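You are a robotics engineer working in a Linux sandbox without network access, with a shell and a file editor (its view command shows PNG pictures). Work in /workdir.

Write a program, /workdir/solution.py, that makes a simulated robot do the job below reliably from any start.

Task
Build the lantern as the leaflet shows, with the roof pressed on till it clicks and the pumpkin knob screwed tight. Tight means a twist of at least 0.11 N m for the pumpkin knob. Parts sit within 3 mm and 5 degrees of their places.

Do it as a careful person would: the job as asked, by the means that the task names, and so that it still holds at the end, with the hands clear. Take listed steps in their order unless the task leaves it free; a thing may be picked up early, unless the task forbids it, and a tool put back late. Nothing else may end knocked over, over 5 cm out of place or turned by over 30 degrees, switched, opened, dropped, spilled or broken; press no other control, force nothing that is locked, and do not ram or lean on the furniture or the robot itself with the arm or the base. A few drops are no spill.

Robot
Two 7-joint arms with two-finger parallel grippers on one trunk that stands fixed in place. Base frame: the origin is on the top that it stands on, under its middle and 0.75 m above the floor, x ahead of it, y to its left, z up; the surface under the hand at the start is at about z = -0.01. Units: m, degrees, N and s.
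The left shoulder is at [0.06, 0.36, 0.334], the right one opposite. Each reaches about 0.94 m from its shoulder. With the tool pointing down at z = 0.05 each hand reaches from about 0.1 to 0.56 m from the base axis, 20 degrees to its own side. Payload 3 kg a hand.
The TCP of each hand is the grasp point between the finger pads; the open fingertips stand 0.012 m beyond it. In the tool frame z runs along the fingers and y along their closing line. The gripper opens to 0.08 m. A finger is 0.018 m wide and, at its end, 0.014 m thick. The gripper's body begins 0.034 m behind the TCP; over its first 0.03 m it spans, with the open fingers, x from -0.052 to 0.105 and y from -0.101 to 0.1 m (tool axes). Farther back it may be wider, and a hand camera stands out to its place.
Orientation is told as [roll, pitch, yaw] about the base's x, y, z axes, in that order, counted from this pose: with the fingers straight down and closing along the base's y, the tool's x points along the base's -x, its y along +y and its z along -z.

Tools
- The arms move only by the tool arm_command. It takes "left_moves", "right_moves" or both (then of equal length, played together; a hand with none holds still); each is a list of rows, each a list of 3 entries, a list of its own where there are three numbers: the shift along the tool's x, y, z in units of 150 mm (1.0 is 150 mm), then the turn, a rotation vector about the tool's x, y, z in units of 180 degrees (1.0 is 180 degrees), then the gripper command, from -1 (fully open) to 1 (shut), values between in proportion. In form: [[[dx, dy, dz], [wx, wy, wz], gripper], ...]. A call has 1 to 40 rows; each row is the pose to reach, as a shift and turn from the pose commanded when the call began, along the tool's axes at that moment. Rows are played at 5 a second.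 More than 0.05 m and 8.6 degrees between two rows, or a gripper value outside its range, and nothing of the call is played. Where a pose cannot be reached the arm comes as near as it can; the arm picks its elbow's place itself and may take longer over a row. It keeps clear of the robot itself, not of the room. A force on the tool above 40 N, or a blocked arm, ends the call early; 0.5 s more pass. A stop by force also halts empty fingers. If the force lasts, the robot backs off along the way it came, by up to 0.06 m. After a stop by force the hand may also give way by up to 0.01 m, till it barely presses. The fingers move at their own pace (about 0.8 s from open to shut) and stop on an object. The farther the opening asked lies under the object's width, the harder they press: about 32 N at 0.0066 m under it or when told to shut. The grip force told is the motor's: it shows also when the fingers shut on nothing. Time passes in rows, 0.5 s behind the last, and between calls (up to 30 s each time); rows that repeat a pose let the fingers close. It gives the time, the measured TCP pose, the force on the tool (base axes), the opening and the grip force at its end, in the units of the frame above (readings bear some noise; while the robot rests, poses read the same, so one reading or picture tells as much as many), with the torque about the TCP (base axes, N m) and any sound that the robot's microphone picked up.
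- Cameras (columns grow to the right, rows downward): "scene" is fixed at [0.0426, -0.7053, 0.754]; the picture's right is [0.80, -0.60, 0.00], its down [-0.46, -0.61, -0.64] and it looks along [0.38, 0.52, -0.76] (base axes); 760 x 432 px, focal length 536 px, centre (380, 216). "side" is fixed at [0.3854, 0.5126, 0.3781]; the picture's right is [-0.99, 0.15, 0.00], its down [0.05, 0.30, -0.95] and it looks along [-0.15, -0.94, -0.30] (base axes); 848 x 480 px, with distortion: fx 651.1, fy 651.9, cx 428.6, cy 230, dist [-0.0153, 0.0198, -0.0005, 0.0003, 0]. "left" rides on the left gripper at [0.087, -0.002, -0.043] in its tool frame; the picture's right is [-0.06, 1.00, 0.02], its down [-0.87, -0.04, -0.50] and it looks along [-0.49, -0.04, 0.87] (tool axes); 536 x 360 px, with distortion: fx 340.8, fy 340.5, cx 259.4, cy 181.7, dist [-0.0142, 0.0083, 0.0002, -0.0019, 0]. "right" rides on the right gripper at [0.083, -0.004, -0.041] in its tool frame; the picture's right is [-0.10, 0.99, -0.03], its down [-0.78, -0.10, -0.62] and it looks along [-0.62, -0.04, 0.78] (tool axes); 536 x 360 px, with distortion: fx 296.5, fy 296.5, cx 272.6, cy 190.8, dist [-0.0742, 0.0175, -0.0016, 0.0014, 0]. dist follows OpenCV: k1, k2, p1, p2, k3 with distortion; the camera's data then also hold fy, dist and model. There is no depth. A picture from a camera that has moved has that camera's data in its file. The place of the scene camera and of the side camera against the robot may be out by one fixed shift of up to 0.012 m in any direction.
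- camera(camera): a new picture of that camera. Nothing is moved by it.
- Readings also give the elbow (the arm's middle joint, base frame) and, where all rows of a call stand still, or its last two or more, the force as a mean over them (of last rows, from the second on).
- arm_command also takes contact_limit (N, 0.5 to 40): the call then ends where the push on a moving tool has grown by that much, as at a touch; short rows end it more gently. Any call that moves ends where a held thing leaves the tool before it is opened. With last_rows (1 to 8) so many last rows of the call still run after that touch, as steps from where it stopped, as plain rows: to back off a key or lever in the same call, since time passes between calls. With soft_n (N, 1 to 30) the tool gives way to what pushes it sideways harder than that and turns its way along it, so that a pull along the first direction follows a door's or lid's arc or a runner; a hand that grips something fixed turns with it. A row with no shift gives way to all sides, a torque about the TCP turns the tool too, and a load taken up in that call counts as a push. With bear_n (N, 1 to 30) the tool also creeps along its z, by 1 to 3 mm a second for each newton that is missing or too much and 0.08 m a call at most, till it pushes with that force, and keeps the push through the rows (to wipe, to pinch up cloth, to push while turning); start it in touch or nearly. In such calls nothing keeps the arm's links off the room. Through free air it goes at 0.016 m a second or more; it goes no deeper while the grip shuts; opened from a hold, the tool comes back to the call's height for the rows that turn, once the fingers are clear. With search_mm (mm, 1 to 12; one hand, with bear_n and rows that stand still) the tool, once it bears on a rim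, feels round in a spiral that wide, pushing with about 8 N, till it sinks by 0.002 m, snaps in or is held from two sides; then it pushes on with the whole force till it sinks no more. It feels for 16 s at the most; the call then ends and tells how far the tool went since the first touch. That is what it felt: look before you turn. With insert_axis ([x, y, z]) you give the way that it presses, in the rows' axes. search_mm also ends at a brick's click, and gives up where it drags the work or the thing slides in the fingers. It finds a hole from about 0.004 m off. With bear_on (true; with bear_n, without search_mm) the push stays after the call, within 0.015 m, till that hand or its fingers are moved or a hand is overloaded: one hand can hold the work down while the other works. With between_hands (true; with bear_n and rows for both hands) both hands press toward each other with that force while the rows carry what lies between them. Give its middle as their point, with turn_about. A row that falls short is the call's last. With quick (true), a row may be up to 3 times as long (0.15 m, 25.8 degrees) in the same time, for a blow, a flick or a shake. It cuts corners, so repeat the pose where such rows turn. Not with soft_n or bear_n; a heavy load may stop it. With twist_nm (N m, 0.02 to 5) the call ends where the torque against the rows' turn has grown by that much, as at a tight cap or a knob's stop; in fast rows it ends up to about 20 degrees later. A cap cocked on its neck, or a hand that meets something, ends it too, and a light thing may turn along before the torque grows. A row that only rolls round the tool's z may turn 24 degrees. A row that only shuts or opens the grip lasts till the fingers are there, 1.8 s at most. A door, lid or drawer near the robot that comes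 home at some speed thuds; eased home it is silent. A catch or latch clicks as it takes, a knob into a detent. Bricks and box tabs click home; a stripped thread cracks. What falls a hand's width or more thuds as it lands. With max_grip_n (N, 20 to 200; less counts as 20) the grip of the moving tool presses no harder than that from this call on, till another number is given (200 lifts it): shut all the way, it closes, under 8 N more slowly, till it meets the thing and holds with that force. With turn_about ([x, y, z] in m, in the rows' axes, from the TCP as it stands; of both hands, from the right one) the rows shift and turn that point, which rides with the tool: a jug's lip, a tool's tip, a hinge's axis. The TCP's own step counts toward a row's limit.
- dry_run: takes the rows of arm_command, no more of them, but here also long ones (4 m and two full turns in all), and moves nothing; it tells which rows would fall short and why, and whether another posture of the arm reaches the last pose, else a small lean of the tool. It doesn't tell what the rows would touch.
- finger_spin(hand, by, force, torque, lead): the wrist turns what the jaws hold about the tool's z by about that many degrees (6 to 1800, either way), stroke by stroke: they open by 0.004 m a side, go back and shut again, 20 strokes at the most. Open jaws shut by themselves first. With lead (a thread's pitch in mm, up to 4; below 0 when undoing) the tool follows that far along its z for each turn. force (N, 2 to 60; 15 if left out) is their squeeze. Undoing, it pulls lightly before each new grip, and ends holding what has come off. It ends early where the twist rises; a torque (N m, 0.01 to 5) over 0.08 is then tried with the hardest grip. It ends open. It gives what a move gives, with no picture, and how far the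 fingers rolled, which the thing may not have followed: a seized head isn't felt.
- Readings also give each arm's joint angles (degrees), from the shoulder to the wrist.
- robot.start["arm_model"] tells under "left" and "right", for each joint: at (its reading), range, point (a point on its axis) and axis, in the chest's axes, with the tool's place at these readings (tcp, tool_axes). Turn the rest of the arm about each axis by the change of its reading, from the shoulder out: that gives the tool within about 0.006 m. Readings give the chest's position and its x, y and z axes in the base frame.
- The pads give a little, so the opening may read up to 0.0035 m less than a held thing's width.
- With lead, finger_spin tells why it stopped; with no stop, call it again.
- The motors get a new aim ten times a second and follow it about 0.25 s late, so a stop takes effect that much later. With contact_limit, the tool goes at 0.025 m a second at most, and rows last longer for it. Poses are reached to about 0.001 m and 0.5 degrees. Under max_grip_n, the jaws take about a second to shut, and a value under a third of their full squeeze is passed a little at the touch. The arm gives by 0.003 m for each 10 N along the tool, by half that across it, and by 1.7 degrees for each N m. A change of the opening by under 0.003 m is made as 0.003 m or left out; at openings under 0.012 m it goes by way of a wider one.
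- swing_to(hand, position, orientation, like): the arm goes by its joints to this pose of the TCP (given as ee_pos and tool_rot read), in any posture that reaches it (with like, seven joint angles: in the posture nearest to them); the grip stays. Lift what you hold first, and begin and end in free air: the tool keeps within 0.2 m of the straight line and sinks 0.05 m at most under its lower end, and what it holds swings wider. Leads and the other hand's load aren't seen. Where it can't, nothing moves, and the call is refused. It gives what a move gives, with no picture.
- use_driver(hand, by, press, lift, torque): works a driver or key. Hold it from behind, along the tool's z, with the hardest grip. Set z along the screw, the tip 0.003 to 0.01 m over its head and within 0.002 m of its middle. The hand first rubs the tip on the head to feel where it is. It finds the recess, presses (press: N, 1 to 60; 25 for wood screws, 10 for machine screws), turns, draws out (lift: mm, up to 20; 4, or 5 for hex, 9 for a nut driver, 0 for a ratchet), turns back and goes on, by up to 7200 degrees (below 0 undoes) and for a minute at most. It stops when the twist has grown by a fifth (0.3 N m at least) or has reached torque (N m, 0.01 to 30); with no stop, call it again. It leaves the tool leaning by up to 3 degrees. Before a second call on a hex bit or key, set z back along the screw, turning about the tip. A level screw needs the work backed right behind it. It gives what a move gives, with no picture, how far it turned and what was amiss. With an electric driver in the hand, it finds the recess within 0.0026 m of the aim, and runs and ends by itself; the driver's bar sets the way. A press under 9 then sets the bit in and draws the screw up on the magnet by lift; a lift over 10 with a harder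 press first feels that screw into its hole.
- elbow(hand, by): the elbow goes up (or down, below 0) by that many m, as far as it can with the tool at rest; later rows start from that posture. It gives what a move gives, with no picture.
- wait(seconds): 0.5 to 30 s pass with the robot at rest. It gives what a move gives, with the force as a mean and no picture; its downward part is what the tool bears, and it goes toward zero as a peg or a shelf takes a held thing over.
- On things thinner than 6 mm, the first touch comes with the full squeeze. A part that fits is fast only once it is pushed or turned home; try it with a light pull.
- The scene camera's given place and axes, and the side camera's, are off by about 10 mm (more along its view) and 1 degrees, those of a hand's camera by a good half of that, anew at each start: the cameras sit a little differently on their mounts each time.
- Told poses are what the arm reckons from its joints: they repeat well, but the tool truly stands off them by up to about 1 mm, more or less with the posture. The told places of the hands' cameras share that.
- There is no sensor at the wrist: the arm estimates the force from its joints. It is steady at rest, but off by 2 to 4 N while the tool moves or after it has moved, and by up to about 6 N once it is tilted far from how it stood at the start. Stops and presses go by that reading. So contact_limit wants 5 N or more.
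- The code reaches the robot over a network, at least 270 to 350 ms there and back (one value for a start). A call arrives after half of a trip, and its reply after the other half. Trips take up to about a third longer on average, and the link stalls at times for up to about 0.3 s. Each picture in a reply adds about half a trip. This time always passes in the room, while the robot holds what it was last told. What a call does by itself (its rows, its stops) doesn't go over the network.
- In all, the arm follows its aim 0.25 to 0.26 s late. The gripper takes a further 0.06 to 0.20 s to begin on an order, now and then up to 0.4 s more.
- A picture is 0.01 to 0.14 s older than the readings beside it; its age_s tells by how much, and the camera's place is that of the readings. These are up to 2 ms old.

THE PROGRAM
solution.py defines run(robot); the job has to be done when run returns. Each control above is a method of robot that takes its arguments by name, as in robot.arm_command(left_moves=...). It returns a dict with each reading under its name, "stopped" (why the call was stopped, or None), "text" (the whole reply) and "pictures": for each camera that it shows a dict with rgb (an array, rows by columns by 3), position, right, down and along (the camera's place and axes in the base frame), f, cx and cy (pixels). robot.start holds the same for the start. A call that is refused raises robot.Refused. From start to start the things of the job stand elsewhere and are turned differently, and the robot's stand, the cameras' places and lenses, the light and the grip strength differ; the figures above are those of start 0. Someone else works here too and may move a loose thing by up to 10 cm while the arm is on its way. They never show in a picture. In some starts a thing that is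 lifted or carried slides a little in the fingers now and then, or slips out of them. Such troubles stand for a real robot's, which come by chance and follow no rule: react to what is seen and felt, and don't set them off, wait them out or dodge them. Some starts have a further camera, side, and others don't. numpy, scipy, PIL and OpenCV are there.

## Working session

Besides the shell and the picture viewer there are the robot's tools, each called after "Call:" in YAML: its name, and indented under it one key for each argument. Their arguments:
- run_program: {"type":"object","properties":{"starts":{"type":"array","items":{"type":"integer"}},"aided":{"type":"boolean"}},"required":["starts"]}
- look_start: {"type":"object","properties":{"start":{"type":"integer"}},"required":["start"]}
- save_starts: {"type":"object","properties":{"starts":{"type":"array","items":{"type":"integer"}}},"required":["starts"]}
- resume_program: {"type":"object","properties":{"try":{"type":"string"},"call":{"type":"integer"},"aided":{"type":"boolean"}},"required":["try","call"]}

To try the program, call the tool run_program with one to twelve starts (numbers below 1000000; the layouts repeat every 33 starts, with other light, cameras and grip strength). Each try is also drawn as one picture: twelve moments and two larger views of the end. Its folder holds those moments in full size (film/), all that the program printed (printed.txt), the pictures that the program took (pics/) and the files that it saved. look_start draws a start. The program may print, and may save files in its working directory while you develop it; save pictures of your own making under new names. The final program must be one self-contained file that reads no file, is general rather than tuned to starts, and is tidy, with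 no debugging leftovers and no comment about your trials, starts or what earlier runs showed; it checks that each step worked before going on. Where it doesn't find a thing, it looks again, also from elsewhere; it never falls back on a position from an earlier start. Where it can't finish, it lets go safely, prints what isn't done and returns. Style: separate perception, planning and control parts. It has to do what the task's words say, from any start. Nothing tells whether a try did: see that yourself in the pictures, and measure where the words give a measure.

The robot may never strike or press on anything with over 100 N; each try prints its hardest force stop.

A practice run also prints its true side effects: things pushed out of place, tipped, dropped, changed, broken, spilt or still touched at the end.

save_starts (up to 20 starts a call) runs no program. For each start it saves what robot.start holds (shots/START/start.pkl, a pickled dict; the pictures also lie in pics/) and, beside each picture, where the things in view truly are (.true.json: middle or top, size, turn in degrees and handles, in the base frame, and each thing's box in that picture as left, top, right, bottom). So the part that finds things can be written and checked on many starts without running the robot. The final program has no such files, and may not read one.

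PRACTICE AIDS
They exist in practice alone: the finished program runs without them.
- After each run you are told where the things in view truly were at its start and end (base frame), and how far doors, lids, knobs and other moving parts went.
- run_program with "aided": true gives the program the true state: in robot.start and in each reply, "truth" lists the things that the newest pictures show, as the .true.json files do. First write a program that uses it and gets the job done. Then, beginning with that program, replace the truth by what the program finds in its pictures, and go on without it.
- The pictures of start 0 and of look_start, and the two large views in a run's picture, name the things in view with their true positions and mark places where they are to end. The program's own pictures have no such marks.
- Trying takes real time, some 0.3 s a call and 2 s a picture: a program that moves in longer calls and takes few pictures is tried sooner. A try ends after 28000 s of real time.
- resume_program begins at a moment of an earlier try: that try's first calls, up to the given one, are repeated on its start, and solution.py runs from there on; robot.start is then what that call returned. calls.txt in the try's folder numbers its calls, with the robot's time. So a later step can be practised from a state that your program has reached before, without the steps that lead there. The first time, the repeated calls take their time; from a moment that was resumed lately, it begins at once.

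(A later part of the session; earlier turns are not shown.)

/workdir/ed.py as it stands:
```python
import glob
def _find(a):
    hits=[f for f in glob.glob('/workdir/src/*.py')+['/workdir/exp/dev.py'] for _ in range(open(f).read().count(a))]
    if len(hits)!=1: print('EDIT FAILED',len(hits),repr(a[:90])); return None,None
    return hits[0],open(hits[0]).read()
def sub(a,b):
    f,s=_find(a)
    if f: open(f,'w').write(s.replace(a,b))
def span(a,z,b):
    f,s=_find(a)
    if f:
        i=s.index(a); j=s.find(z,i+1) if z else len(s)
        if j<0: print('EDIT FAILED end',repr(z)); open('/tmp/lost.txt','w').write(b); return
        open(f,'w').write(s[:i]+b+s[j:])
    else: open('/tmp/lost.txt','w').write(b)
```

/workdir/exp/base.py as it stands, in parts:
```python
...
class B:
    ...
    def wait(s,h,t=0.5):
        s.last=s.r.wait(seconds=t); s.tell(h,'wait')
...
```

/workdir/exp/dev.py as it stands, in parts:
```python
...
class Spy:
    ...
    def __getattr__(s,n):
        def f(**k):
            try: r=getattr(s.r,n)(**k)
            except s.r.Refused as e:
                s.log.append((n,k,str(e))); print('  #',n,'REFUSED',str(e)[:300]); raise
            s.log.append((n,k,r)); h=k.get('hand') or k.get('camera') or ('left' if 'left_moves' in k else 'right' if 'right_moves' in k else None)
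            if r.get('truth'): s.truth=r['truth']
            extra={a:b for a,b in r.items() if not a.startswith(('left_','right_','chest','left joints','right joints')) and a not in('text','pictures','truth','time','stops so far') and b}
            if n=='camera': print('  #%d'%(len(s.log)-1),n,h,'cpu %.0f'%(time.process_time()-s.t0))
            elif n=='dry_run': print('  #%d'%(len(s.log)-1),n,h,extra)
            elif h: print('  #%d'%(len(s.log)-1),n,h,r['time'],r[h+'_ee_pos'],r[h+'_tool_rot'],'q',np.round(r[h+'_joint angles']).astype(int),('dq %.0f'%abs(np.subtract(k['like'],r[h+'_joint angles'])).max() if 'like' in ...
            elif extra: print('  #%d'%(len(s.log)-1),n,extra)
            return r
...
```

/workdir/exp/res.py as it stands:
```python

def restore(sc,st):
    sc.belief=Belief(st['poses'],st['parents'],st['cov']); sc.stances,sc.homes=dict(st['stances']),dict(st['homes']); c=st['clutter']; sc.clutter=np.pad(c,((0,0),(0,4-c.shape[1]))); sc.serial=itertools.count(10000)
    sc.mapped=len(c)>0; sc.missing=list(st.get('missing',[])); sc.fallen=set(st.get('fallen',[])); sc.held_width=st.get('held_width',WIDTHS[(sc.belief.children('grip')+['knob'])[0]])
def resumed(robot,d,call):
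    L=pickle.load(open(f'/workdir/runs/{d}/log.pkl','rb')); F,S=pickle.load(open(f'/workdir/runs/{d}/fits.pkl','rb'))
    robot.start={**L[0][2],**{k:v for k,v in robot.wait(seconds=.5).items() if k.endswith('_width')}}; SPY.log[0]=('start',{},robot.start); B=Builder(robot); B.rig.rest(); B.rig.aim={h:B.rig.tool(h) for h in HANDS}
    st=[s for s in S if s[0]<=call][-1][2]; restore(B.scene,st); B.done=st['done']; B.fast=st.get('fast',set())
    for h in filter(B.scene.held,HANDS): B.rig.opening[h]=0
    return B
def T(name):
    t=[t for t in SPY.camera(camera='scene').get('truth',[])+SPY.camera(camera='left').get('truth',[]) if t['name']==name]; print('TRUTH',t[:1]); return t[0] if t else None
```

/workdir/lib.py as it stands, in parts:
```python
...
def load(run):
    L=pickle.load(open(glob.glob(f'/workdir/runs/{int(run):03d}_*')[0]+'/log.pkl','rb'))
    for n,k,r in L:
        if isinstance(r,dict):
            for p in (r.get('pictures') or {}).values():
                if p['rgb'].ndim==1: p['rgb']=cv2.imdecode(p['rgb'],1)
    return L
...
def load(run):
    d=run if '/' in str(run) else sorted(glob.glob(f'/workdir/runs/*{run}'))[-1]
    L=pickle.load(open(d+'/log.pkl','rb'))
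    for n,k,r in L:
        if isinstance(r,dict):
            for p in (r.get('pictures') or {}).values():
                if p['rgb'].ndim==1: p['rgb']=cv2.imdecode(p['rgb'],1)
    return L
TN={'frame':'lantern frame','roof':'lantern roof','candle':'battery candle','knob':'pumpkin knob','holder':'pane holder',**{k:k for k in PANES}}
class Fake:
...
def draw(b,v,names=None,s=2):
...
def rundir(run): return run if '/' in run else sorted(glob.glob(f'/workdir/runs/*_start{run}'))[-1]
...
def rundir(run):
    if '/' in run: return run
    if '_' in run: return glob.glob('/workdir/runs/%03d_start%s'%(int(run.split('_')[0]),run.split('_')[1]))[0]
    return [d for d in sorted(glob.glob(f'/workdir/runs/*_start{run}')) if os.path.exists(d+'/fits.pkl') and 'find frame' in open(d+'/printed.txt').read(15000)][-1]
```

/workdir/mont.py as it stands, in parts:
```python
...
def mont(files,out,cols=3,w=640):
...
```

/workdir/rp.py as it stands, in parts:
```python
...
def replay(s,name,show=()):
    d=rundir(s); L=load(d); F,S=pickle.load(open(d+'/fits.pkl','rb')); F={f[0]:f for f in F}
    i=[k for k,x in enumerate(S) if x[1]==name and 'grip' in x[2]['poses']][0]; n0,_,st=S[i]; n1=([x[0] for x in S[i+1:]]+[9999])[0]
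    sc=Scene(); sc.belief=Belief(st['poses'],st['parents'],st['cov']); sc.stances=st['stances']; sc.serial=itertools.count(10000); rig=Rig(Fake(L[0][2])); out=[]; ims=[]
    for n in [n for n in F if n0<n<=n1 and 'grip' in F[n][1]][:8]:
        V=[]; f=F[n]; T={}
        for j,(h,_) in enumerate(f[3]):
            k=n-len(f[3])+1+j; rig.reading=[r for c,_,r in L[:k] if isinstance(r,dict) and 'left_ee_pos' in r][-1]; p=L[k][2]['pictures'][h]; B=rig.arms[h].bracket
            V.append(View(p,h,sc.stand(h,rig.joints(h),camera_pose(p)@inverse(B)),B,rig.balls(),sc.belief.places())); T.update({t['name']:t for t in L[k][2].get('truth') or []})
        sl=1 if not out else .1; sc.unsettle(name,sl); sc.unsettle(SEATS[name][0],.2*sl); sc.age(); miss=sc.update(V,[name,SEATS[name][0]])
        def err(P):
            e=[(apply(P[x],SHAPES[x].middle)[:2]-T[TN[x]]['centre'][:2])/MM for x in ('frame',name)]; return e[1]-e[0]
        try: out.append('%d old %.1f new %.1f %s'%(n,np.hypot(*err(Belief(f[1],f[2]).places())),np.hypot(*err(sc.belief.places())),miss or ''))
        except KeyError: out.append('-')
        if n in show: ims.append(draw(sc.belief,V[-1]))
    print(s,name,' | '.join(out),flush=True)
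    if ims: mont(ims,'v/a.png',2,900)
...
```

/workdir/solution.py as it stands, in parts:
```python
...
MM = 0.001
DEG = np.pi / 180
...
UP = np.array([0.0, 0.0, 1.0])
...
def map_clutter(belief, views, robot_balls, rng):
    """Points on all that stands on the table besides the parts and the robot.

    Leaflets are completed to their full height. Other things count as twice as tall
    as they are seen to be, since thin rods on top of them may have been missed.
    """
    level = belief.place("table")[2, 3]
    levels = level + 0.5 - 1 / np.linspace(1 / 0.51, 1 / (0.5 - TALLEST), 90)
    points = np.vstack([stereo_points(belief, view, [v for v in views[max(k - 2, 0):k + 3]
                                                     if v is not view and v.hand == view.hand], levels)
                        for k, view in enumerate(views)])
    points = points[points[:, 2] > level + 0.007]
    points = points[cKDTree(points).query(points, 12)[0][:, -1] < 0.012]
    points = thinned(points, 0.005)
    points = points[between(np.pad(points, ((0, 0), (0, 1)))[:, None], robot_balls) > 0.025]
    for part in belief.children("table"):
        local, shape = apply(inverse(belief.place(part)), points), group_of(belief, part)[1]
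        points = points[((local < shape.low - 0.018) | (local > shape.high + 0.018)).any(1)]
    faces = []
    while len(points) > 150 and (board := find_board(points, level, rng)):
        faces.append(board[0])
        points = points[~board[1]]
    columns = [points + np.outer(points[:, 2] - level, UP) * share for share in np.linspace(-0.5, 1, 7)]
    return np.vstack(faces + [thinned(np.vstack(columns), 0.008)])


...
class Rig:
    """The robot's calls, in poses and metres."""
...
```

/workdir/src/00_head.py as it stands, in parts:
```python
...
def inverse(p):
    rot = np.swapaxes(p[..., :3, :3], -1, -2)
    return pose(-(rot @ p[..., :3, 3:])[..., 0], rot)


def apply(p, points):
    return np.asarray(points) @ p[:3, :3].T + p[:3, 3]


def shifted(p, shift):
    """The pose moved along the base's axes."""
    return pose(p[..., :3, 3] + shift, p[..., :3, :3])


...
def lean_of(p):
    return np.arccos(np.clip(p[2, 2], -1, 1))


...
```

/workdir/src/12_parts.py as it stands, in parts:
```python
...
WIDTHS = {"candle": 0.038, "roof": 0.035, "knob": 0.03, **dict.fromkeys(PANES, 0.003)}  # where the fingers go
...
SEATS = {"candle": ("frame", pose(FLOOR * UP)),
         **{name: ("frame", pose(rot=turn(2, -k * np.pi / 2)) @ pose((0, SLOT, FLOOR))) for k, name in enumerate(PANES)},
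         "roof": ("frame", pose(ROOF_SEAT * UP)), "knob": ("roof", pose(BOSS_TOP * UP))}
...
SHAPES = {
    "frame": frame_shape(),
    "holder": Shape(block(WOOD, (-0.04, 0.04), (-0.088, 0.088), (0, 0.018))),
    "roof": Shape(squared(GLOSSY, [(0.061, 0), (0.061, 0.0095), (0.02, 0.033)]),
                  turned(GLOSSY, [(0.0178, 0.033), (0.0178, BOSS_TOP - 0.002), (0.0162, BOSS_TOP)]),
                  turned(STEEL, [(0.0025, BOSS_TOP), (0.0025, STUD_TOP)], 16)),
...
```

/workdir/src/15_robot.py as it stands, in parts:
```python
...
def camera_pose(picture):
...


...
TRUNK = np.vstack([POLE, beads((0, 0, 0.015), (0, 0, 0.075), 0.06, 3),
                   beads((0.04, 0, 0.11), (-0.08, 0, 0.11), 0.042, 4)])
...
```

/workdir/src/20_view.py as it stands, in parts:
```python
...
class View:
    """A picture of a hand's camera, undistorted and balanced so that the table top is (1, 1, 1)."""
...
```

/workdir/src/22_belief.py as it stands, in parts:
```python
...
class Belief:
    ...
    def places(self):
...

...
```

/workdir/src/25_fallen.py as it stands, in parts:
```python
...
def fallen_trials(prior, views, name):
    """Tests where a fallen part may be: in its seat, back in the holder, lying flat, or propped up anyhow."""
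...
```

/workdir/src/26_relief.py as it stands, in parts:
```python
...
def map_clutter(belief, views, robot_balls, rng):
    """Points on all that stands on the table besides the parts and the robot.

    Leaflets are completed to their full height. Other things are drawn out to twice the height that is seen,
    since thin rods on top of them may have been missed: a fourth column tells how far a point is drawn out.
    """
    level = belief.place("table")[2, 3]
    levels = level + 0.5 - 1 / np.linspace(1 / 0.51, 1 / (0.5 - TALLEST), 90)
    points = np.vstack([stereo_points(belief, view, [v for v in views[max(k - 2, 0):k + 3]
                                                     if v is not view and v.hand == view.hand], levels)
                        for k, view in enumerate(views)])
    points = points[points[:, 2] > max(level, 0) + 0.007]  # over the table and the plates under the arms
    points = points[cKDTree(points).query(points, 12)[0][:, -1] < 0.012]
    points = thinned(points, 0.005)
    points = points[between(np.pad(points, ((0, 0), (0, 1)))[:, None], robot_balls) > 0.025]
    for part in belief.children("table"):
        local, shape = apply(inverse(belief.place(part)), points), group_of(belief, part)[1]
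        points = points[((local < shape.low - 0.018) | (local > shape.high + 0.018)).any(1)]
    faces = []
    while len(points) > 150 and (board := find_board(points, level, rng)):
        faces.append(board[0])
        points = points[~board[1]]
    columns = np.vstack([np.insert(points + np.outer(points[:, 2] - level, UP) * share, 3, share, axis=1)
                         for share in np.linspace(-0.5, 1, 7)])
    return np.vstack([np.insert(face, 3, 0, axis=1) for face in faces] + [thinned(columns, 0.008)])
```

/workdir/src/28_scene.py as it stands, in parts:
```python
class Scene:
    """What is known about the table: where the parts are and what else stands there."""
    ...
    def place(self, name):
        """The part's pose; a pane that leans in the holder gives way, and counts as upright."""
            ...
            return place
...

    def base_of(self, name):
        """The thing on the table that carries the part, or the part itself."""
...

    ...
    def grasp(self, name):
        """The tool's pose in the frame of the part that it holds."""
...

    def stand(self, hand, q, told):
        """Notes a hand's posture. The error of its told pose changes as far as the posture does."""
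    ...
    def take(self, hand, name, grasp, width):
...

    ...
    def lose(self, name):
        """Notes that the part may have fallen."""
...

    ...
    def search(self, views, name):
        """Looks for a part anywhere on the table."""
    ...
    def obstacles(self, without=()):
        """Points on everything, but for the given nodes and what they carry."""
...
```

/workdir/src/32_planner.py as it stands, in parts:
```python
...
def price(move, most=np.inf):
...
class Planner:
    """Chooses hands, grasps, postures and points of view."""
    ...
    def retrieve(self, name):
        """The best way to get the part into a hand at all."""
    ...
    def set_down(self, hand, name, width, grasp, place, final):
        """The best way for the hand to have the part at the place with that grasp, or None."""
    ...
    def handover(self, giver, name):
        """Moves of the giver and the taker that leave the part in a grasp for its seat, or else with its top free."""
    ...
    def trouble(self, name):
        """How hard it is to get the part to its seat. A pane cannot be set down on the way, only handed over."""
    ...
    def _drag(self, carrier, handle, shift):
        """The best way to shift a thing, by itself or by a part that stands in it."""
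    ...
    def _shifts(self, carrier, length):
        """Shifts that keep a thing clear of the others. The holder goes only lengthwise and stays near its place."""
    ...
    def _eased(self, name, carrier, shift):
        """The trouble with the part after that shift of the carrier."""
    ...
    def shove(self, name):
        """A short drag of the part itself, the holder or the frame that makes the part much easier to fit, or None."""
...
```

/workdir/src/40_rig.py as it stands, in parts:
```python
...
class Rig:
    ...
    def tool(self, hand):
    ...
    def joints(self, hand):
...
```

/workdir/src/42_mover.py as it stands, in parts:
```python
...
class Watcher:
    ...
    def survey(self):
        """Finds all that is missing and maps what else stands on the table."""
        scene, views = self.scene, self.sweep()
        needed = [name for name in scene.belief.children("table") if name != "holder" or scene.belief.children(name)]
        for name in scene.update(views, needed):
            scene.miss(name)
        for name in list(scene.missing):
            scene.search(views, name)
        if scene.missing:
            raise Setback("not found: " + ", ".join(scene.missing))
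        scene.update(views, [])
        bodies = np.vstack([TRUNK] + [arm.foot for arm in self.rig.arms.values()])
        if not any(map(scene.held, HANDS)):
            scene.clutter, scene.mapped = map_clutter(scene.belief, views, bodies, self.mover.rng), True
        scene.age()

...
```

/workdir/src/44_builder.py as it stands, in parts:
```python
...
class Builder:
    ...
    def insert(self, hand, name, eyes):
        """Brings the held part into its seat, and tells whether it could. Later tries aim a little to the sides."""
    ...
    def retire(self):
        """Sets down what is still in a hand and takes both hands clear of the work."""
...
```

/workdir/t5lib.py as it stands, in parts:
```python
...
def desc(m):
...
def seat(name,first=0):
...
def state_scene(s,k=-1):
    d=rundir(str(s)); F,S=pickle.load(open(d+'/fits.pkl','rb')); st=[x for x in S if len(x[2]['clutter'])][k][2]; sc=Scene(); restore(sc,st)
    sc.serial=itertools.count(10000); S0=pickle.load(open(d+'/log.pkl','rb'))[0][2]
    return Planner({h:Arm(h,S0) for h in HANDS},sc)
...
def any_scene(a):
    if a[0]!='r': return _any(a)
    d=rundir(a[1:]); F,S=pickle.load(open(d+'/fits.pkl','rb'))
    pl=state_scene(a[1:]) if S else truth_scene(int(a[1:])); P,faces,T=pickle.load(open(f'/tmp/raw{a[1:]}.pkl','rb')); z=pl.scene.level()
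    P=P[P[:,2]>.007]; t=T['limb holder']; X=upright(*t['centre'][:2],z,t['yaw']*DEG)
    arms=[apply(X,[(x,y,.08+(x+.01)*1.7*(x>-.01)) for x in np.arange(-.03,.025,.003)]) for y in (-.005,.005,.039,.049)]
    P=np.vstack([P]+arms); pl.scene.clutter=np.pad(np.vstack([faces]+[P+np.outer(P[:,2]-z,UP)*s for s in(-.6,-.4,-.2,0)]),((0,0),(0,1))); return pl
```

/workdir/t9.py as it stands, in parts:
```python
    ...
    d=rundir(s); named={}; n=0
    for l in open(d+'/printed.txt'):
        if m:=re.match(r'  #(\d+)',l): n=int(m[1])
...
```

```bash
cd /workdir && python3 - <<'EOF'
from ed import *
sub("points = points[points[:, 2] > max(level, 0) + 0.007]  # over the table and the plates under the arms","points = points[points[:, 2] > level + 0.007]")
sub("""        bodies = np.vstack([TRUNK] + [arm.foot for arm in self.rig.arms.values()])
""","""        bodies = np.vstack([TRUNK] + [balls for arm in self.rig.arms.values()
                                     for balls in (arm.foot, np.insert(arm.plate - 0.01 * UP, 3, 0, axis=1))])
""")
s=open('t5lib.py').read().replace("P=P[P[:,2]>.007];","P=P[P[:,2]>.015];"); open('t5lib.py','w').write(s)
EOF
./par t18.py r10 r16
cat > t21.py <<'EOF'
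"""t21.py RUN : fallen search on the views after the slip"""
from t5lib import *
d=rundir(sys.argv[1]); L=load(d); F,S=pickle.load(open(d+'/fits.pkl','rb'))
txt=open(d+'/printed.txt').read(); i=txt.index('SLIP'); print(txt[i-300:i+2500])
EOF
python3 t21.py 26_19 | cut -c1-250
```

```text
r10 candle table trouble 20.0 retr None seat L0.0 w38 1s shove ('candle', 'R5.2 t46 r-20 w41', array([55., 23.])) 20s
r16 knob table trouble 20.0 retr None seat L0.0 w30 4s shove ('knob', 'R6.9 t-32 r35 q-56 w0', array([55., 23.])) 51s
 -110.3] q [-111  -17  -10  134  -11   88   -8] dq 3 F [0.9, 0.4, 0.2] 0.05 g 0.0799 0.1 
  #305 swing_to right 499.8 [-0.0453, -0.257, 0.1825] [88.9, 41.0, -63.1] q [-140   11  -38  161  -25   96  -59] dq 4 F [-0.3, 0.9, -0.4] 0.01 g 0.0799 0.1 
  #307 camera scene cpu 41
  #308 camera left cpu 41
SLIP orange pane [-222.  192.  118.]
  truth [{'name': 'orange pane', 'centre': [0.332, -0.208, -0.001], 'size': [0.089, 0.003, 0.077], 'yaw': 77.0, 'tilt': 80, 'foot_top_z': [-0.01, 0.008]}]
Setback: the orange pane slipped out of the fingers
STEP orange pane at 308 cpu 41
  PLAN orange pane [('left', 1.8, [-62, 68, -6, -55, -6, 141, 31]), None]
  #309 arm_command left 507.0 [0.1835, -0.214, 0.1843] [-0.2, -20.0, -96.5] q [ 62  14  16 132  11  16 -30]  F [-1.4, -0.8, 0.9] 0.18 g 0.024 0.1 
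  #310 swing_to left 509.9 [0.4054, -0.3767, 0.1464] [-0.1, -19.9, -90.2] q [ 58  53   9  71   4  39 -31] dq 3 F [-1.9, -0.8, -0.9] 0.22 g 0.024 0.0 
  #312 camera left cpu 43
  update holder=145/159~5 knob=21/23~1 *orange=16/95~0
  update holder=145/159~5 knob=21/23~1 *orange=17/95~0
  #313 swing_to right 515.1 [0.0264, -0.6804, 0.2554] [16.8, 39.6, -47.5] q [-70  -7 -18 138 -12  90 -30] dq 1 F [-2.1, 1.1, -0.3] -0.12 g 0.0799 0.1 
  #314 swing_to right 518.3 [0.491, -0.3596, 0.5394] [-0.2, -4.8, 0.0] q [  0 -25   0 115   0  85   0] dq 0 F [1.7, 1.1, -0.5] -0.11 g 0.0799 0.1 
  #315 swing_to left 521.8 [0.3034, -0.3116, 0.2951] [20.0, 39.3, 151.6] q [  88   20  -21  115  -24    4 -121] dq 2 F [-1.8, -1.4, 0.0] 0.31 g 0.024 0.0 
  #317 camera left cpu 43
  #318 swing_to left 526.1 [0.3703, -0.2858, 0.2061] [25.5, 20.8, 162.6] q [  49   29   15  112  -11    8 -132] dq 3 F [-0.2, 1.4, -0.2] 0.19 g 0.024 0.0 
  #319 swing_to left 528.1 [0.4462, -0.2612, 0.2447] [42.3, 2.5, 174.6] q [  13   37   48  108    9   13 -147] dq 0 F [0.0, -0.8, -0.6] 0.13 g 0.024 0.0 
  #321 camera left cpu 44
  find holder [0.59 0.58 0.58 0.58]
Setback: the orange pane was not where it had been
STEP orange pane at 321 cpu 45
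  PLAN orange pane [('left', 1.9, [-61, 69, -6, -55, -5, 141, 31]), None]
  #322 arm_command left 534.9 [0.4464, -0.2611, 0.2445] [42.3, 2.5, 174.5] q [  13   37   48  108    8   13 -147]  F [-0.1, -0.7, -0.6] 0.14 g 0.024 0.0 
  #323 swing_to left 538.7 [0.4044, -0.3759, 0.1408] [0.0, -20.0, -90.4] q [ 59  53   7  71   5  38 -32] dq 1 F [0.6, 0.5, -0.6] 0.07 g 0.024 0.1 
  #325 camera left cpu 47
  update knob=22/23~0 *orange=19/95~0 holder=151/161~3
  update knob=22/23~0 *orange=24/95~0 holder=152/161~3
  #326 swing_to left 544.1 [0.303, -0.3111, 0.2953] [20.0, 39.4, 151.6] q [  88   20  -22  115  -24    4 -121] dq 2 F [-0.9, 0.6, -0.8] 0.15 g 0.024 0.0 
  #328 camera left cpu 48
  #329 swing_to left 548.6 [0.3704, -0.2859, 0.206] [25.6, 20.5, 162.5] q [  48   29   16  112 
```

```bash
cd /workdir && cat > t21.py <<'EOF'
"""t21.py RUN[:calls] : fallen search on the views after the slip"""
from t5lib import *
import re
a=sys.argv[1].split(':'); d=rundir(a[0]); L=load(d); F,S=pickle.load(open(d+'/fits.pkl','rb'))
txt=open(d+'/printed.txt').read(); i=txt.index('SLIP'); name=re.match(r'SLIP ([a-z ]+) \[',txt[i:]).group(1); n0=int(re.findall(r'#(\d+)',txt[:i])[-1])
cams=[k for k,(n,kw,r) in enumerate(L) if n=='camera' and kw['camera']!='scene' and k>n0]
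if len(a)>1: cams=[int(x) for x in a[1].split(',')]
else: cams=cams[1:3]
sc=Scene(); restore(sc,[s for s in S if s[0]<=cams[0]][-1][2]); rig=Rig(Fake(L[0][2])); sc.lose(name); V=[]
for k in cams:
    rig.reading=[r for c,_,r in L[:k] if isinstance(r,dict) and 'left_ee_pos' in r][-1]; h=L[k][1]['camera']; p=L[k][2]['pictures'][h]; B=rig.arms[h].bracket
    V.append(View(p,h,sc.stand(h,rig.joints(h),camera_pose(p)@inverse(B)),B,rig.balls(),sc.belief.places()))
print(name,cams,[t for k in cams for t in L[k][2]['truth'] if t['name']==TN[name]][:1])
t=time.time(); res=list(fallen_trials(sc.belief,V,name))
for s,b in sorted(res,key=lambda e:-e[0])[:5]:
    P=b.place(name); print('%.2f'%s,b.parents[name],(apply(P,SHAPES[name].middle)/MM).round(1),'lean %.0f'%(lean_of(P)/DEG),'z',P[:3,2].round(2),'y',P[:3,1].round(2))
print('%.1fs'%(time.time()-t)); b=max(res,key=lambda e:e[0])[1]
mont([draw(b,v,[name]) for v in V],'v/f%s.png'%a[0],2,700)
EOF
N=8 ./par t21.py 26_19 26_21 27_28
```

```text
orange pane [317, 321] [{'name': 'orange pane', 'centre': [0.332, -0.208, -0.001], 'size': [0.089, 0.003, 0.077], 'yaw': 77.0, 'tilt': 80, 'foot_top_z': [-0.01, 0.008]}]
0.84 table [ 331.9 -206.7   -1.3] lean 79 z [-0.96  0.22  0.19] y [-0.19  0.01 -0.98]
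0.58 table [ 329.6 -205.4   -8.6] lean 90 z [-0.97  0.25 -0.  ] y [ 0. -0. -1.]
0.52 table [ 324.9 -211.2   -5.1] lean 96 z [ 0.22  0.97 -0.1 ] y [-0.02 -0.1  -0.99]
0.50 table [ 324.2 -212.1   -8.7] lean 90 z [0.23 0.97 0.  ] y [-0.  0. -1.]
0.10 holder [ 362.9 -408.6   34.6] lean 4 z [ 0.08 -0.    1.  ] y [-1.    0.01  0.08]
1.3s
purple pane [193, 196] [{'name': 'purple pane', 'centre': [0.421, 0.207, -0.002], 'size': [0.089, 0.003, 0.077], 'yaw': -11.0, 'tilt': 90, 'foot_top_z': [-0.003, 0.0]}]
0.86 table [420.6 207.8  -1.9] lean 90 z [ 0.19  0.98 -0.  ] y [ 0. -0. -1.]
0.82 table [421.  207.8  -4.1] lean 87 z [0.19 0.98 0.05] y [-0.02  0.05 -1.  ]
0.49 table [415.3 204.   12.4] lean 89 z [-0.98  0.18  0.02] y [-0.07 -0.29 -0.96]
0.42 table [414.2 202.9  -1.9] lean 90 z [-0.98  0.19 -0.  ] y [ 0.  0. -1.]
0.00 frame [426.9 -51.6  49.1] lean 0 z [ 0. -0.  1.] y [0.56 0.83 0.  ]
0.6s
green pane [270, 273] [{'name': 'green pane', 'centre': [0.197, -0.155, -0.004], 'size': [0.089, 0.003, 0.077], 'yaw': -76.0, 'tilt': 90, 'foot_top_z': [-0.005, -0.002]}]
0.89 table [ 196.  -155.    -2.8] lean 90 z [-0.97 -0.26 -0.  ] y [ 0. -0. -1.]
0.82 table [ 195.  -154.4   -3.7] lean 91 z [-0.97 -0.26 -0.02] y [ 0.03 -0.02 -1.  ]
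0.50 table [ 196.4 -160.1   -3. ] lean 94 z [ 0.22 -0.97 -0.07] y [ 0.28  0.13 -0.95]
0.44 table [ 192.9 -161.1   -2.8] lean 90 z [ 0.25 -0.97 -0.  ] y [ 0.  0. -1.]
0.38 table [258.4  64.7  44.5] lean 17 z [ 0.25 -0.15  0.96] y [-0.31  0.93  0.22]
1.0s
```

```bash
cd /workdir && python3 -c "
import cv2,numpy as np
I=[cv2.imread('v/f%s.png'%a) for a in ('26_19','26_21','27_28')]
cv2.imwrite('v/a.png',np.vstack(I))"
```

```text
(no output)
```

View /workdir/v/a.png

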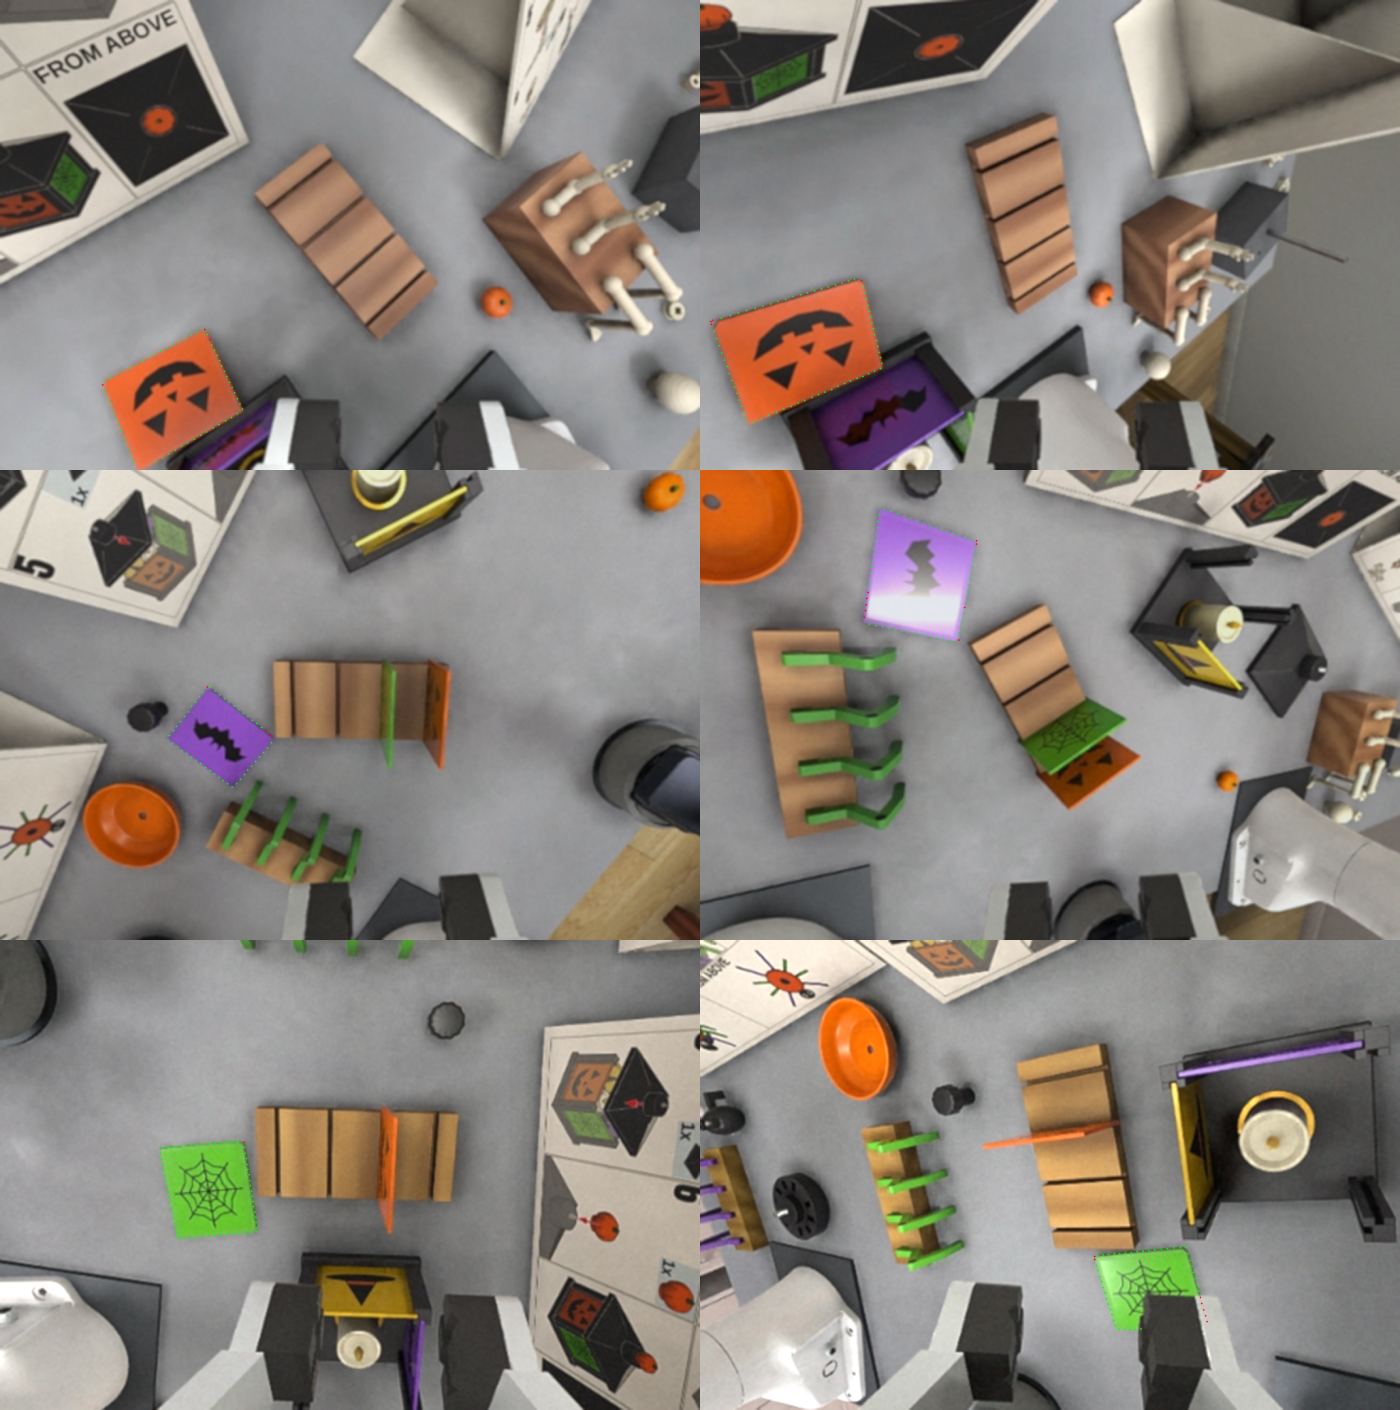

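```bash
cd /workdir && cat > t22.py <<'EOF'
exec(open('t21.py').read().split("t=time.time(); res")[0])
sc.search(V,name); pl=Planner(rig.arms,sc); d=lambda m: m and '%s %.1f w%d at %s z %s'%(m.hand,m.cost,m.width/MM,(m.grasp[:3,3]/MM).round(),m.grasp[:3,2].round(2)); t=time.time()
print('trouble',pl.trouble(name),d(pl.retrieve(name)),'%.0fs'%(time.time()-t)); m=pl.shove(name)
if m:
    s=(m.place-sc.place(m.name))[:3,3]; print('shove',m.name,d(m),(s/MM).round(),'%.0fs'%(time.time()-t)); c=sc.base_of(m.name); sc.belief.poses[c]=shifted(sc.belief.poses[c],s)
m=pl.retrieve(name); print('retrieve',d(m))
for k in range(3):
    sc.stand(m.hand,m.postures[-1],pl.arms[m.hand].tool(m.postures[-1])); sc.take(m.hand,name,m.grasp,m.width)
    if m.width==WIDTHS[name]:
        f=pl.set_down(m.hand,name,m.width,sc.grasp(name),sc.seat(name),True); print('set down',d(f))
        if price(f)<=8: break
    H=pl.handover(m.hand,name); print('handover',H and [d(x) for x in H],H and H[0].place[:3,3].round(2),'%.0fs'%(time.time()-t)); m=H[1]
EOF
N=12 ./par t22.py 26_19 26_21 27_28
```

```text
orange pane [317, 321] [{'name': 'orange pane', 'centre': [0.332, -0.208, -0.001], 'size': [0.089, 0.003, 0.077], 'yaw': 77.0, 'tilt': 80, 'foot_top_z': [-0.01, 0.008]}]
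trouble 28.173703642526256 None 2s
shove orange pane left 1.3 w0 at [ -2. -21.  11.] z [ 0.11  0.93 -0.34] [ 55. -23.   0.] 26s
retrieve left 4.9 w77 at [-30. -11.  38.] z [ 0.  1. -0.]
handover ['left 1.0 w77 at [-30. -11.  38.] z [ 0.  1. -0.]', 'right 1.0 w3 at [15.  0. 65.] z [-0.5   0.   -0.87]'] [0.4  0.15 0.33] 28s
set down right 2.3 w3 at [15. -0. 65.] z [-0.5   0.   -0.87]
purple pane [193, 196] [{'name': 'purple pane', 'centre': [0.421, 0.207, -0.002], 'size': [0.089, 0.003, 0.077], 'yaw': -11.0, 'tilt': 90, 'foot_top_z': [-0.003, 0.0]}]
trouble 28.165640645203304 None 2s
retrieve None
Traceback (most recent call last):
  File "/workdir/t22.py", line 8, in <module>
    sc.stand(m.hand,m.postures[-1],pl.arms[m.hand].tool(m.postures[-1])); sc.take(m.hand,name,m.grasp,m.width)
AttributeError: 'NoneType' object has no attribute 'hand'
green pane [270, 273] [{'name': 'green pane', 'centre': [0.197, -0.155, -0.004], 'size': [0.089, 0.003, 0.077], 'yaw': -76.0, 'tilt': 90, 'foot_top_z': [-0.005, -0.002]}]
trouble 12.872935646804176 left 4.5 w77 at [-30. -11.  38.] z [ 0.  1. -0.] 2s
retrieve left 4.5 w77 at [-30. -11.  38.] z [ 0.  1. -0.]
handover ['left 1.0 w77 at [-30. -11.  38.] z [ 0.  1. -0.]', 'right 1.0 w3 at [15.  0. 65.] z [-0.5   0.   -0.87]'] [0.4  0.15 0.33] 17s
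set down right 1.2 w3 at [15. -0. 65.] z [-0.5   0.   -0.87]
```

```bash
cd /workdir && sed -i 's/^sc.search(V,name);/sc.search(V,name); sc.caution=float(os.environ.get("C",1));/' t22.py && (C=0.3 python3 t22.py 26_21 2>&1 | tail -7 | cut -c1-250 > /tmp/a1 &  C=0 python3 t22.py 26_21 2>&1 | tail -7| cut -c1-250; wait; cat /tmp/a1)
cat > exp/x3.py <<'EOF'
def _run(robot):
    for d,call,name in (('027_start28',262,'green pane'),('026_start19',308,'orange pane'),('026_start21',185,'purple pane')):
        L=pickle.load(open(f'/workdir/runs/{d}/log.pkl','rb')); r=[r for c,_,r in L[:call+1] if isinstance(r,dict) and 'left_ee_pos' in r][-1]
        if np.linalg.norm(np.subtract(r['left_ee_pos'],robot.wait(seconds=.5)['left_ee_pos']))<.01: break
    print(d); B=resumed(robot,d,call); B.scene.lose(name)
    all(map(B.mount,[n for n in SEATS if n not in B.done][:1])); B.retire(); print(B.done)
EOF
grep -n -B4 -A3 SLIP runs/027_start28/printed.txt runs/026_start21/printed.txt | cut -c1-200; ./mk exp/dev.py exp/res.py exp/x3.py
```

```text
trouble 28.165640645203304 None 2s
retrieve None
Traceback (most recent call last):
  File "/workdir/t22.py", line 8, in <module>
    sc.stand(m.hand,m.postures[-1],pl.arms[m.hand].tool(m.postures[-1])); sc.take(m.hand,name,m.grasp,m.width)
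             ^^^^^^
AttributeError: 'NoneType' object has no attribute 'hand'
trouble 28.165640645203304 None 2s
retrieve None
Traceback (most recent call last):
  File "/workdir/t22.py", line 8, in <module>
    sc.stand(m.hand,m.postures[-1],pl.arms[m.hand].tool(m.postures[-1])); sc.take(m.hand,name,m.grasp,m.width)
             ^^^^^^
AttributeError: 'NoneType' object has no attribute 'hand'
runs/027_start28/printed.txt-285-  #258 swing_to right 404.2 [0.4339, -0.5407, 0.3014] [14.4, -12.4, 62.7] q [-24 -12  -6 135  10  73 -99] dq 3 F [1.5, 1.2, 2.8] 0.0 g 0.0799 0.1 
runs/027_start28/printed.txt-286-  #259 swing_to right 406.1 [0.4016, -0.498, 0.2409] [1.7, -25.6, 95.3] q [ -24  -14   -6  147   20   65 -137] dq 2 F [0.8, 1.1, 4.1] -0.03 g 0.0799 0.1 
runs/027_start28/printed.txt-287-  #261 camera scene cpu 37
runs/027_start28/printed.txt-288-  #262 camera left cpu 37
runs/027_start28/printed.txt:289:SLIP green pane [ 105. -195.  118.]
runs/027_start28/printed.txt-290-  truth [{'name': 'green pane', 'centre': [0.197, -0.155, -0.004], 'size': [0.089, 0.003, 0.077], 'yaw': -76.0, 'tilt': 90, 'foot_top_z': [-0.005, -0.002]}]
runs/027_start28/printed.txt-291-Setback: the green pane slipped out of the fingers
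runs/027_start28/printed.txt-292-STEP green pane at 262 cpu 37
--
runs/026_start21/printed.txt-195-  #181 swing_to right 292.1 [0.427, -0.0514, 0.1861] [-0.3, -0.2, 145.5] q [  39    2    2  141    0   37 -106] dq 1 F [0.9, 0.8, 1.2] -0.14 g 0.0 31.1 
runs/026_start21/printed.txt-196-  #182 swing_to left 295.2 [0.4031, 0.0963, 0.2963] [-2.2, -15.7, -80.3] q [ 41 -22  -7 150  15  43 -56] dq 0 F [0.9, -0.5, -1.0] -0.05 g 0.0508 0.0 
runs/026_start21/printed.txt-197-  #184 camera scene cpu 30
runs/026_start21/printed.txt-198-  #185 camera right cpu 30
runs/026_start21/printed.txt:199:SLIP purple pane [  54. -177.  119.]
runs/026_start21/printed.txt-200-  truth [{'name': 'purple pane', 'centre': [0.421, 0.207, -0.002], 'size': [0.089, 0.003, 0.077], 'yaw': -11.0, 'tilt': 90, 'foot_top_z': [-0.003, 0.0]}]
runs/026_start21/printed.txt-201-Setback: the purple pane slipped out of the fingers
runs/026_start21/printed.txt-202-STEP purple pane at 185 cpu 30
```

Call:
resume_program:
  try: "027_start28"
  call: 262
  aided: true

```text
start 28: the program ran to its end; ended at 550 s after 77 calls; force stops 0; side effects: none; picture: runs/033_start28/film.png
truly, at the start (base frame, m): lantern frame middle [0.356, -0.251, 0.041], turned -173.0 degrees; battery candle middle [0.202, -0.297, 0.03], turned 94.0 degrees; orange pane middle [0.351, -0.092, 0.039], turned -82.0 degrees; green pane middle [0.256, -0.105, 0.039], turned -82.0 degrees; purple pane middle [0.392, -0.086, 0.039], turned -82.0 degrees; yellow pane middle [0.301, -0.099, 0.039], turned -82.0 degrees; lantern roof middle [0.351, -0.474, 0.026], turned 119.0 degrees; pumpkin knob middle [0.172, -0.418, 0.009], turned -67.0 degrees; lantern leaflet middle [0.606, -0.144, 0.127], turned -77.0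 degrees; skeleton arm middle [0.318, -0.63, 0.09], turned -84.0 degrees; skeleton arm middle [0.274, -0.635, 0.09], turned -84.0 degrees; skeleton leaflet middle [0.537, -0.748, 0.127], turned -101.0 degrees; limb holder middle [0.274, -0.639, 0.03], turned -84.0 degrees; skeleton leg middle [0.195, -0.624, 0.039], turned -84.0 degrees; thumb knob middle [0.378, 0.028, 0.014], turned 85.0 degrees; skeleton leg middle [0.201, -0.671, 0.039], turned -84.0 degrees
truly, at the end (base frame, m): lantern frame middle [0.356, -0.251, 0.041], turned -173.0 degrees; battery candle middle [0.356, -0.252, 0.044], turned 41.0 degrees; orange pane middle [0.351, -0.092, 0.039], turned -82.0 degrees; green pane middle [0.362, -0.299, 0.047], turned -173.0 degrees; purple pane middle [0.404, -0.245, 0.047], turned -83.0 degrees; yellow pane middle [0.349, -0.204, 0.047], turned -173.0 degrees; lantern roof middle [0.351, -0.474, 0.026], turned 119.0 degrees; pumpkin knob middle [0.172, -0.418, 0.009], turned -67.0 degrees; pane holder middle [0.326, -0.095, 0.004], turned -82.0 degrees; lantern leaflet middle [0.606, -0.144, 0.127], turned -77.0 degrees; thumb knob middle [0.378, 0.028, 0.014], turned 85.0 degrees; green spider leg middle [0.292, 0.105, 0.027], turned -84.0 degrees; green spider leg middle [0.333, 0.109, 0.027], turned -84.0 degrees; green spider leg middle [0.25, 0.1, 0.027], turned -84.0 degrees; green spider leg middle [0.208, 0.096, 0.027], turned -84.0 degrees; green leg holder middle [0.268, 0.131, 0.007], turned -84.0 degrees
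```

```bash
cd /workdir && cat > t23.py <<'EOF'
exec(open('t21.py').read().split("t=time.time(); res")[0])
sc.search(V,name); sc.caution=float(os.environ.get("C",1)); pl=Planner(rig.arms,sc)
for L in (.04,.06,.1):
    S=pl._shifts(name,L); print(L,len(S))
    for s in S:
        t=time.time(); e=pl._eased(name,name,s); m=pl._drag(name,name,s); print((s[:2]/MM).round(),'%.1f'%e,m and desc(m),'%.0fs'%(time.time()-t),flush=True)
c=apply(sc.place(name),SHAPES[name].middle); P=sc.obstacles([]); im=np.full((800,800,3),255,np.uint8)
f=lambda p:(int(400-(p[1]-c[1])*1500),int(400-(p[0]-c[0])*1500))
for p in P[np.argsort(P[:,2])]:
    cv2.circle(im,f(p),3,cv2.applyColorMap(np.uint8([[np.clip(p[2]/.2*255,0,255)]]),2)[0,0].tolist(),-1)
cv2.imwrite('v/a.png',im)
EOF
timeout 500 python3 t23.py 26_21
```

```text
purple pane [193, 196] [{'name': 'purple pane', 'centre': [0.421, 0.207, -0.002], 'size': [0.089, 0.003, 0.077], 'yaw': -11.0, 'tilt': 90, 'foot_top_z': [-0.003, 0.0]}]
0.04 3
[ 0. 40.] 28.2 None 4s
[-37.  15.] 28.2 None 4s
[-40.   0.] 28.2 L3.0 t49 r-18 s-29 5s
0.06 1
[-60.   0.] 28.2 L4.3 t58 r-18 s-28 4s
0.1 0
```

```bash
cd /workdir && grep -v "swing_to\|camera" runs/033_start28/printed.txt | cut -c1-210 | head -60
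```

```text
027_start28
STEP green pane at 3 cpu 0
  find green pane [0.92 0.85 0.45 0.42]
STEP green pane at 13 cpu 2
  PLAN green pane [('left', 'green', 4.5, 77, [-30.0, -11.0, 38.0], [0.0, 1.0, -0.0], [-75, 36, 0, -122, 0, 158, 0]), None]
  #14 arm_command left 447.8 [0.2076, -0.0074, 0.2986] [4.0, 4.5, -60.8] q [ 66 -21   3 145  -3  61   9]  F [1.0, 0.4, 1.4] 0.08 g 0.0797 0.1 
  update frame=66/79~13 holder=31/34~3 *green=117/120~1
  #20 dry_run left {}
  #21 arm_command left 460.7 [0.2049, -0.1832, 0.0383] [0.1, 0.0, -75.3] q [ 73  32   2 123  -2  25   1]  F [2.1, -0.6, 1.6] 0.03 g 0.0797 0.2 
  update frame=7/12~3 holder=33/34~1 *green=188/192~2
  #24 arm_command left 465.1 [0.2045, -0.183, 0.0078] [0.1, 0.0, -75.3] q [ 73  36   2 122  -3  22   2]  F [1.3, 1.3, 1.3] 0.14 g 0.0797 0.0 
  #25 arm_command left 466.7 [0.2045, -0.183, 0.0078] [0.1, 0.0, -75.3] q [ 73  36   2 122  -3  22   2]  F [1.3, 1.1, 1.4] 0.14 g 0.076 31.7 
  #26 arm_command left 469.9 [0.2043, -0.183, 0.0932] [0.1, 0.0, -75.3] q [ 72  24   3 125  -2  31   2]  F [1.2, -1.5, -0.2] 0.22 g 0.076 32.0 
STEP green pane at 26 cpu 17
  PLAN handover [('left', 'green', 1.0, 77, [-30.0, -11.0, 38.0], [0.0, 1.0, -0.0], [-44, -28, 23, -148, -43, 128, 7]), ('right', 'green', 1.0, 3, [15.0, 0.0, 65.0], [-0.5, 0.0, -0.9], [18, -13, 35, -146, -8, 1
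  update *green=237/247~6
  #30 arm_command right 477.1 [-0.0115, -0.7641, 0.9049] [-0.1, -39.7, -100.1] q [-96  -9  -3  49  -2 101   1]  F [1.7, 0.1, 3.1] -0.31 g 0.0258 0.2 
  update *green=38/56~15
  #36 dry_run right {}
  #37 arm_command right 489.9 [0.369, 0.0802, 0.3932] [-49.2, 23.9, 158.9] q [  34  -18   20  151   -8   -8 -106]  F [0.8, 1.4, 3.7] 0.1 g 0.0258 0.0 
  update *green=62/66~3
  #40 arm_command right 494.2 [0.3863, 0.0988, 0.376] [-48.9, 24.3, 158.9] q [  20  -12   33  148   -8  -11 -106]  F [0.6, 1.8, 2.1] 0.03 g 0.0258 0.1 
  #41 arm_command right 495.8 [0.3863, 0.0984, 0.3756] [-48.9, 24.2, 158.9] q [  20  -12   32  148   -8  -11 -106]  F [0.9, 1.8, 1.8] -0.01 g 0.0029 32.5 
  #42 arm_command left 497.2 [0.4307, 0.1259, 0.3671] [-46.0, 1.2, -3.4] q [ 46 -28 -25 148  42  51  -6]  F [1.1, 0.0, -1.5] -0.21 g 0.0799 0.0 
  #43 arm_command left 500.4 [0.4352, 0.187, 0.4263] [-46.0, 1.1, -3.4] q [ 39 -34 -27 143  34  63  -2]  F [-1.1, -0.7, -1.9] -0.17 g 0.0799 0.2 
STEP green pane at 43 cpu 19
  #47 dry_run right {}
  update *frame=128/173~33+140/184~38 holder=85/86~0+0/0~0 orange=17/33~15+9/9~0 roof=101/101~0+58/58~0 knob=0/0~0+13/14~1 candle=27/35~8+22/28~5 yellow=47/49~1+52/52~0 purple=18/26~0+19/24~3 *green=33/42~9+72/
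  misfit green pane [[0.14, 0.06, -25.71], [0.11, 0.25, -26.71], [0.13, 0.16, -26.21], [0.12, 0.16, -26.21]]
  #52 arm_command right 514.8 [0.3776, -0.2964, 0.1585] [0.0, 29.4, 7.2] q [  4  -3   7 149   2  63   2]  F [0.1, -1.0, 3.8] 0.0 g 0.0029 31.6 
  update *frame=145/191~34+137/184~38 holder=57/57~0+0/0~0 orange=15/29~14+7/9~2 roof=89/89~0+41/41~0 knob=0/0~0+13/14~1 candle=27/41~14+23/27~3 yellow=46/52~2+50/51~1 purple=20/24~4+19/24~3 *green=33/42~9+69/7
  misfit green pane [[-0.39, 0.14, -4.24], [-0.36, -0.03, -3.96], [-0.38, 0.05, -4.1], [-0.37, 0.05, -4.1]]
  #56 arm_command right 520.5 [0.3771, -0.2964, 0.1548] [0.1, 29.3, 7.6] q [  4  -3   7 149   2  63   2]  F [0.1, -0.4, 3.2] -0.1 g 0.0029 32.1 
  update *frame=153/191~29+138/183~37 holder=55/56~1+0/0~0 orange=14/29~14+7/9~2 roof=87/87~0+38/38~0 knob=0/0~0+13/14~1 candle=35/43~8+24/27~2 yellow=52/53~1+49/51~2 purple=25/29~4+19/24~3 *green=33/42~9+73/77
  misfit green pane [[-0.07, -0.06, -0.57], [-0.11, 0.27, -0.07], [-0.09, 0.11, -0.32], [-0.1, 0.1, -0.32]]
  #60 arm_command right 526.3 [0.3773, -0.2964, 0.1545] [-0.2, 29.7, 7.3] q [  4  -2   7 149   2  63   2]  F [-0.6, 0.1, 3.0] 0.05 g 0.0029 32.1 
  update *frame=155/191~31+135/182~39 holder=54/55~1+0/0~0 orange=14/29~14+7/9~2 roof=89/89~0+38/38~0 knob=0/0~0+13/14~1 candle=35/43~8+24/27~2 yellow=49/53~0+51/51~0 purple=23/28~4+19/24~3 *green=32/42~10+72/7
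  misfit green pane [[0.01, 0.39, 0.01], [-0.01, 0.54, -0.18], [0.0, 0.47, -0.08], [-0.0, 0.47, -0.09]]
  #64 arm_command right 532.0 [0.3773, -0.2963, 0.1543] [0.0, 29.7, 7.1] q [  4  -2   7 149   2  63   2]  F [-0.6, -1.2, 2.3] -0.1 g 0.0029 31.8 
  update *frame=160/193~29+136/180~37 holder=55/55~0+0/0~0 orange=14/29~14+8/9~1 roof=87/87~0+38/38~0 knob=0/0~0+13/14~1 candle=37/43~6+24/27~2 yellow=48/53~2+51/51~0 purple=25/26~1+19/24~3 *green=33/41~8+72/76
  misfit green pane [[0.12, 0.19, 0.16], [0.17, -0.21, 0.14], [0.13, -0.01, 0.15], [0.15, -0.01, 0.15]]
  #68 arm_command right 536.5 [0.3773, -0.2964, 0.1475] [0.0, 29.7, 7.1] q [  4  -1   7 149   2  62   2]  F [1.2, 0.7, 3.6] 0.15 g 0.0029 32.6 
  update *frame=163/201~32+131/180~41 holder=56/56~0+0/0~0 orange=15/29~13+8/9~1 roof=84/84~0+36/36~0 knob=0/0~0+13/14~1 candle=33/44~11+24/27~2 yellow=48/54~2+50/51~1 purple=26/27~0+19/24~3 *green=34/41~7+67/7
  depth green pane [[0.2, 0.16, 4.37], [0.24, -0.21, 4.23], [0.21, -0.03, 4.3], [0.23, -0.02, 4.3]]
  #72 arm_command right 543.9 [0.3777, -0.2965, 0.0747] [0.0, 29.7, 7.0] q [ 10  10   1 149   2  50   2]  F [0.2, -1.9, 3.0] -0.08 g 0.0029 32.1 
  #73 arm_command right 545.3 [0.3778, -0.2965, 0.0748] [0.3, 29.8, 7.3] q [  9  11   1 149   2  50   1]  F [-0.4, -0.8, 3.0] -0.14 g 0.016 0.0 
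  #74 arm_command right 547.5 [0.399, -0.2933, 0.1291] [0.4, 29.8, 7.3] q [  9   4   1 145   2  60   2]  F [-0.1, 0.2, 0.5] -0.29 g 0.016 0.1 
  update frame=216/262~38+95/142~43 holder=17/18~0+0/0~0 orange=11/21~10+8/9~1 roof=61/61~0+47/47~0 knob=0/0~0+13/14~1 candle=33/52~19+25/27~1 yellow=57/61~1+50/51~1 purple=26/30~1+19/24~3 *green=74/76~2+21/22~
  seated green pane [[0.12, -0.11, 0.26], [0.1, 0.06, 0.19], [0.12, -0.02, 0.22], [0.11, -0.02, 0.23]]
['candle', 'yellow pane', 'purple pane', 'green pane']
                                                                                                                                                                                                                  
```

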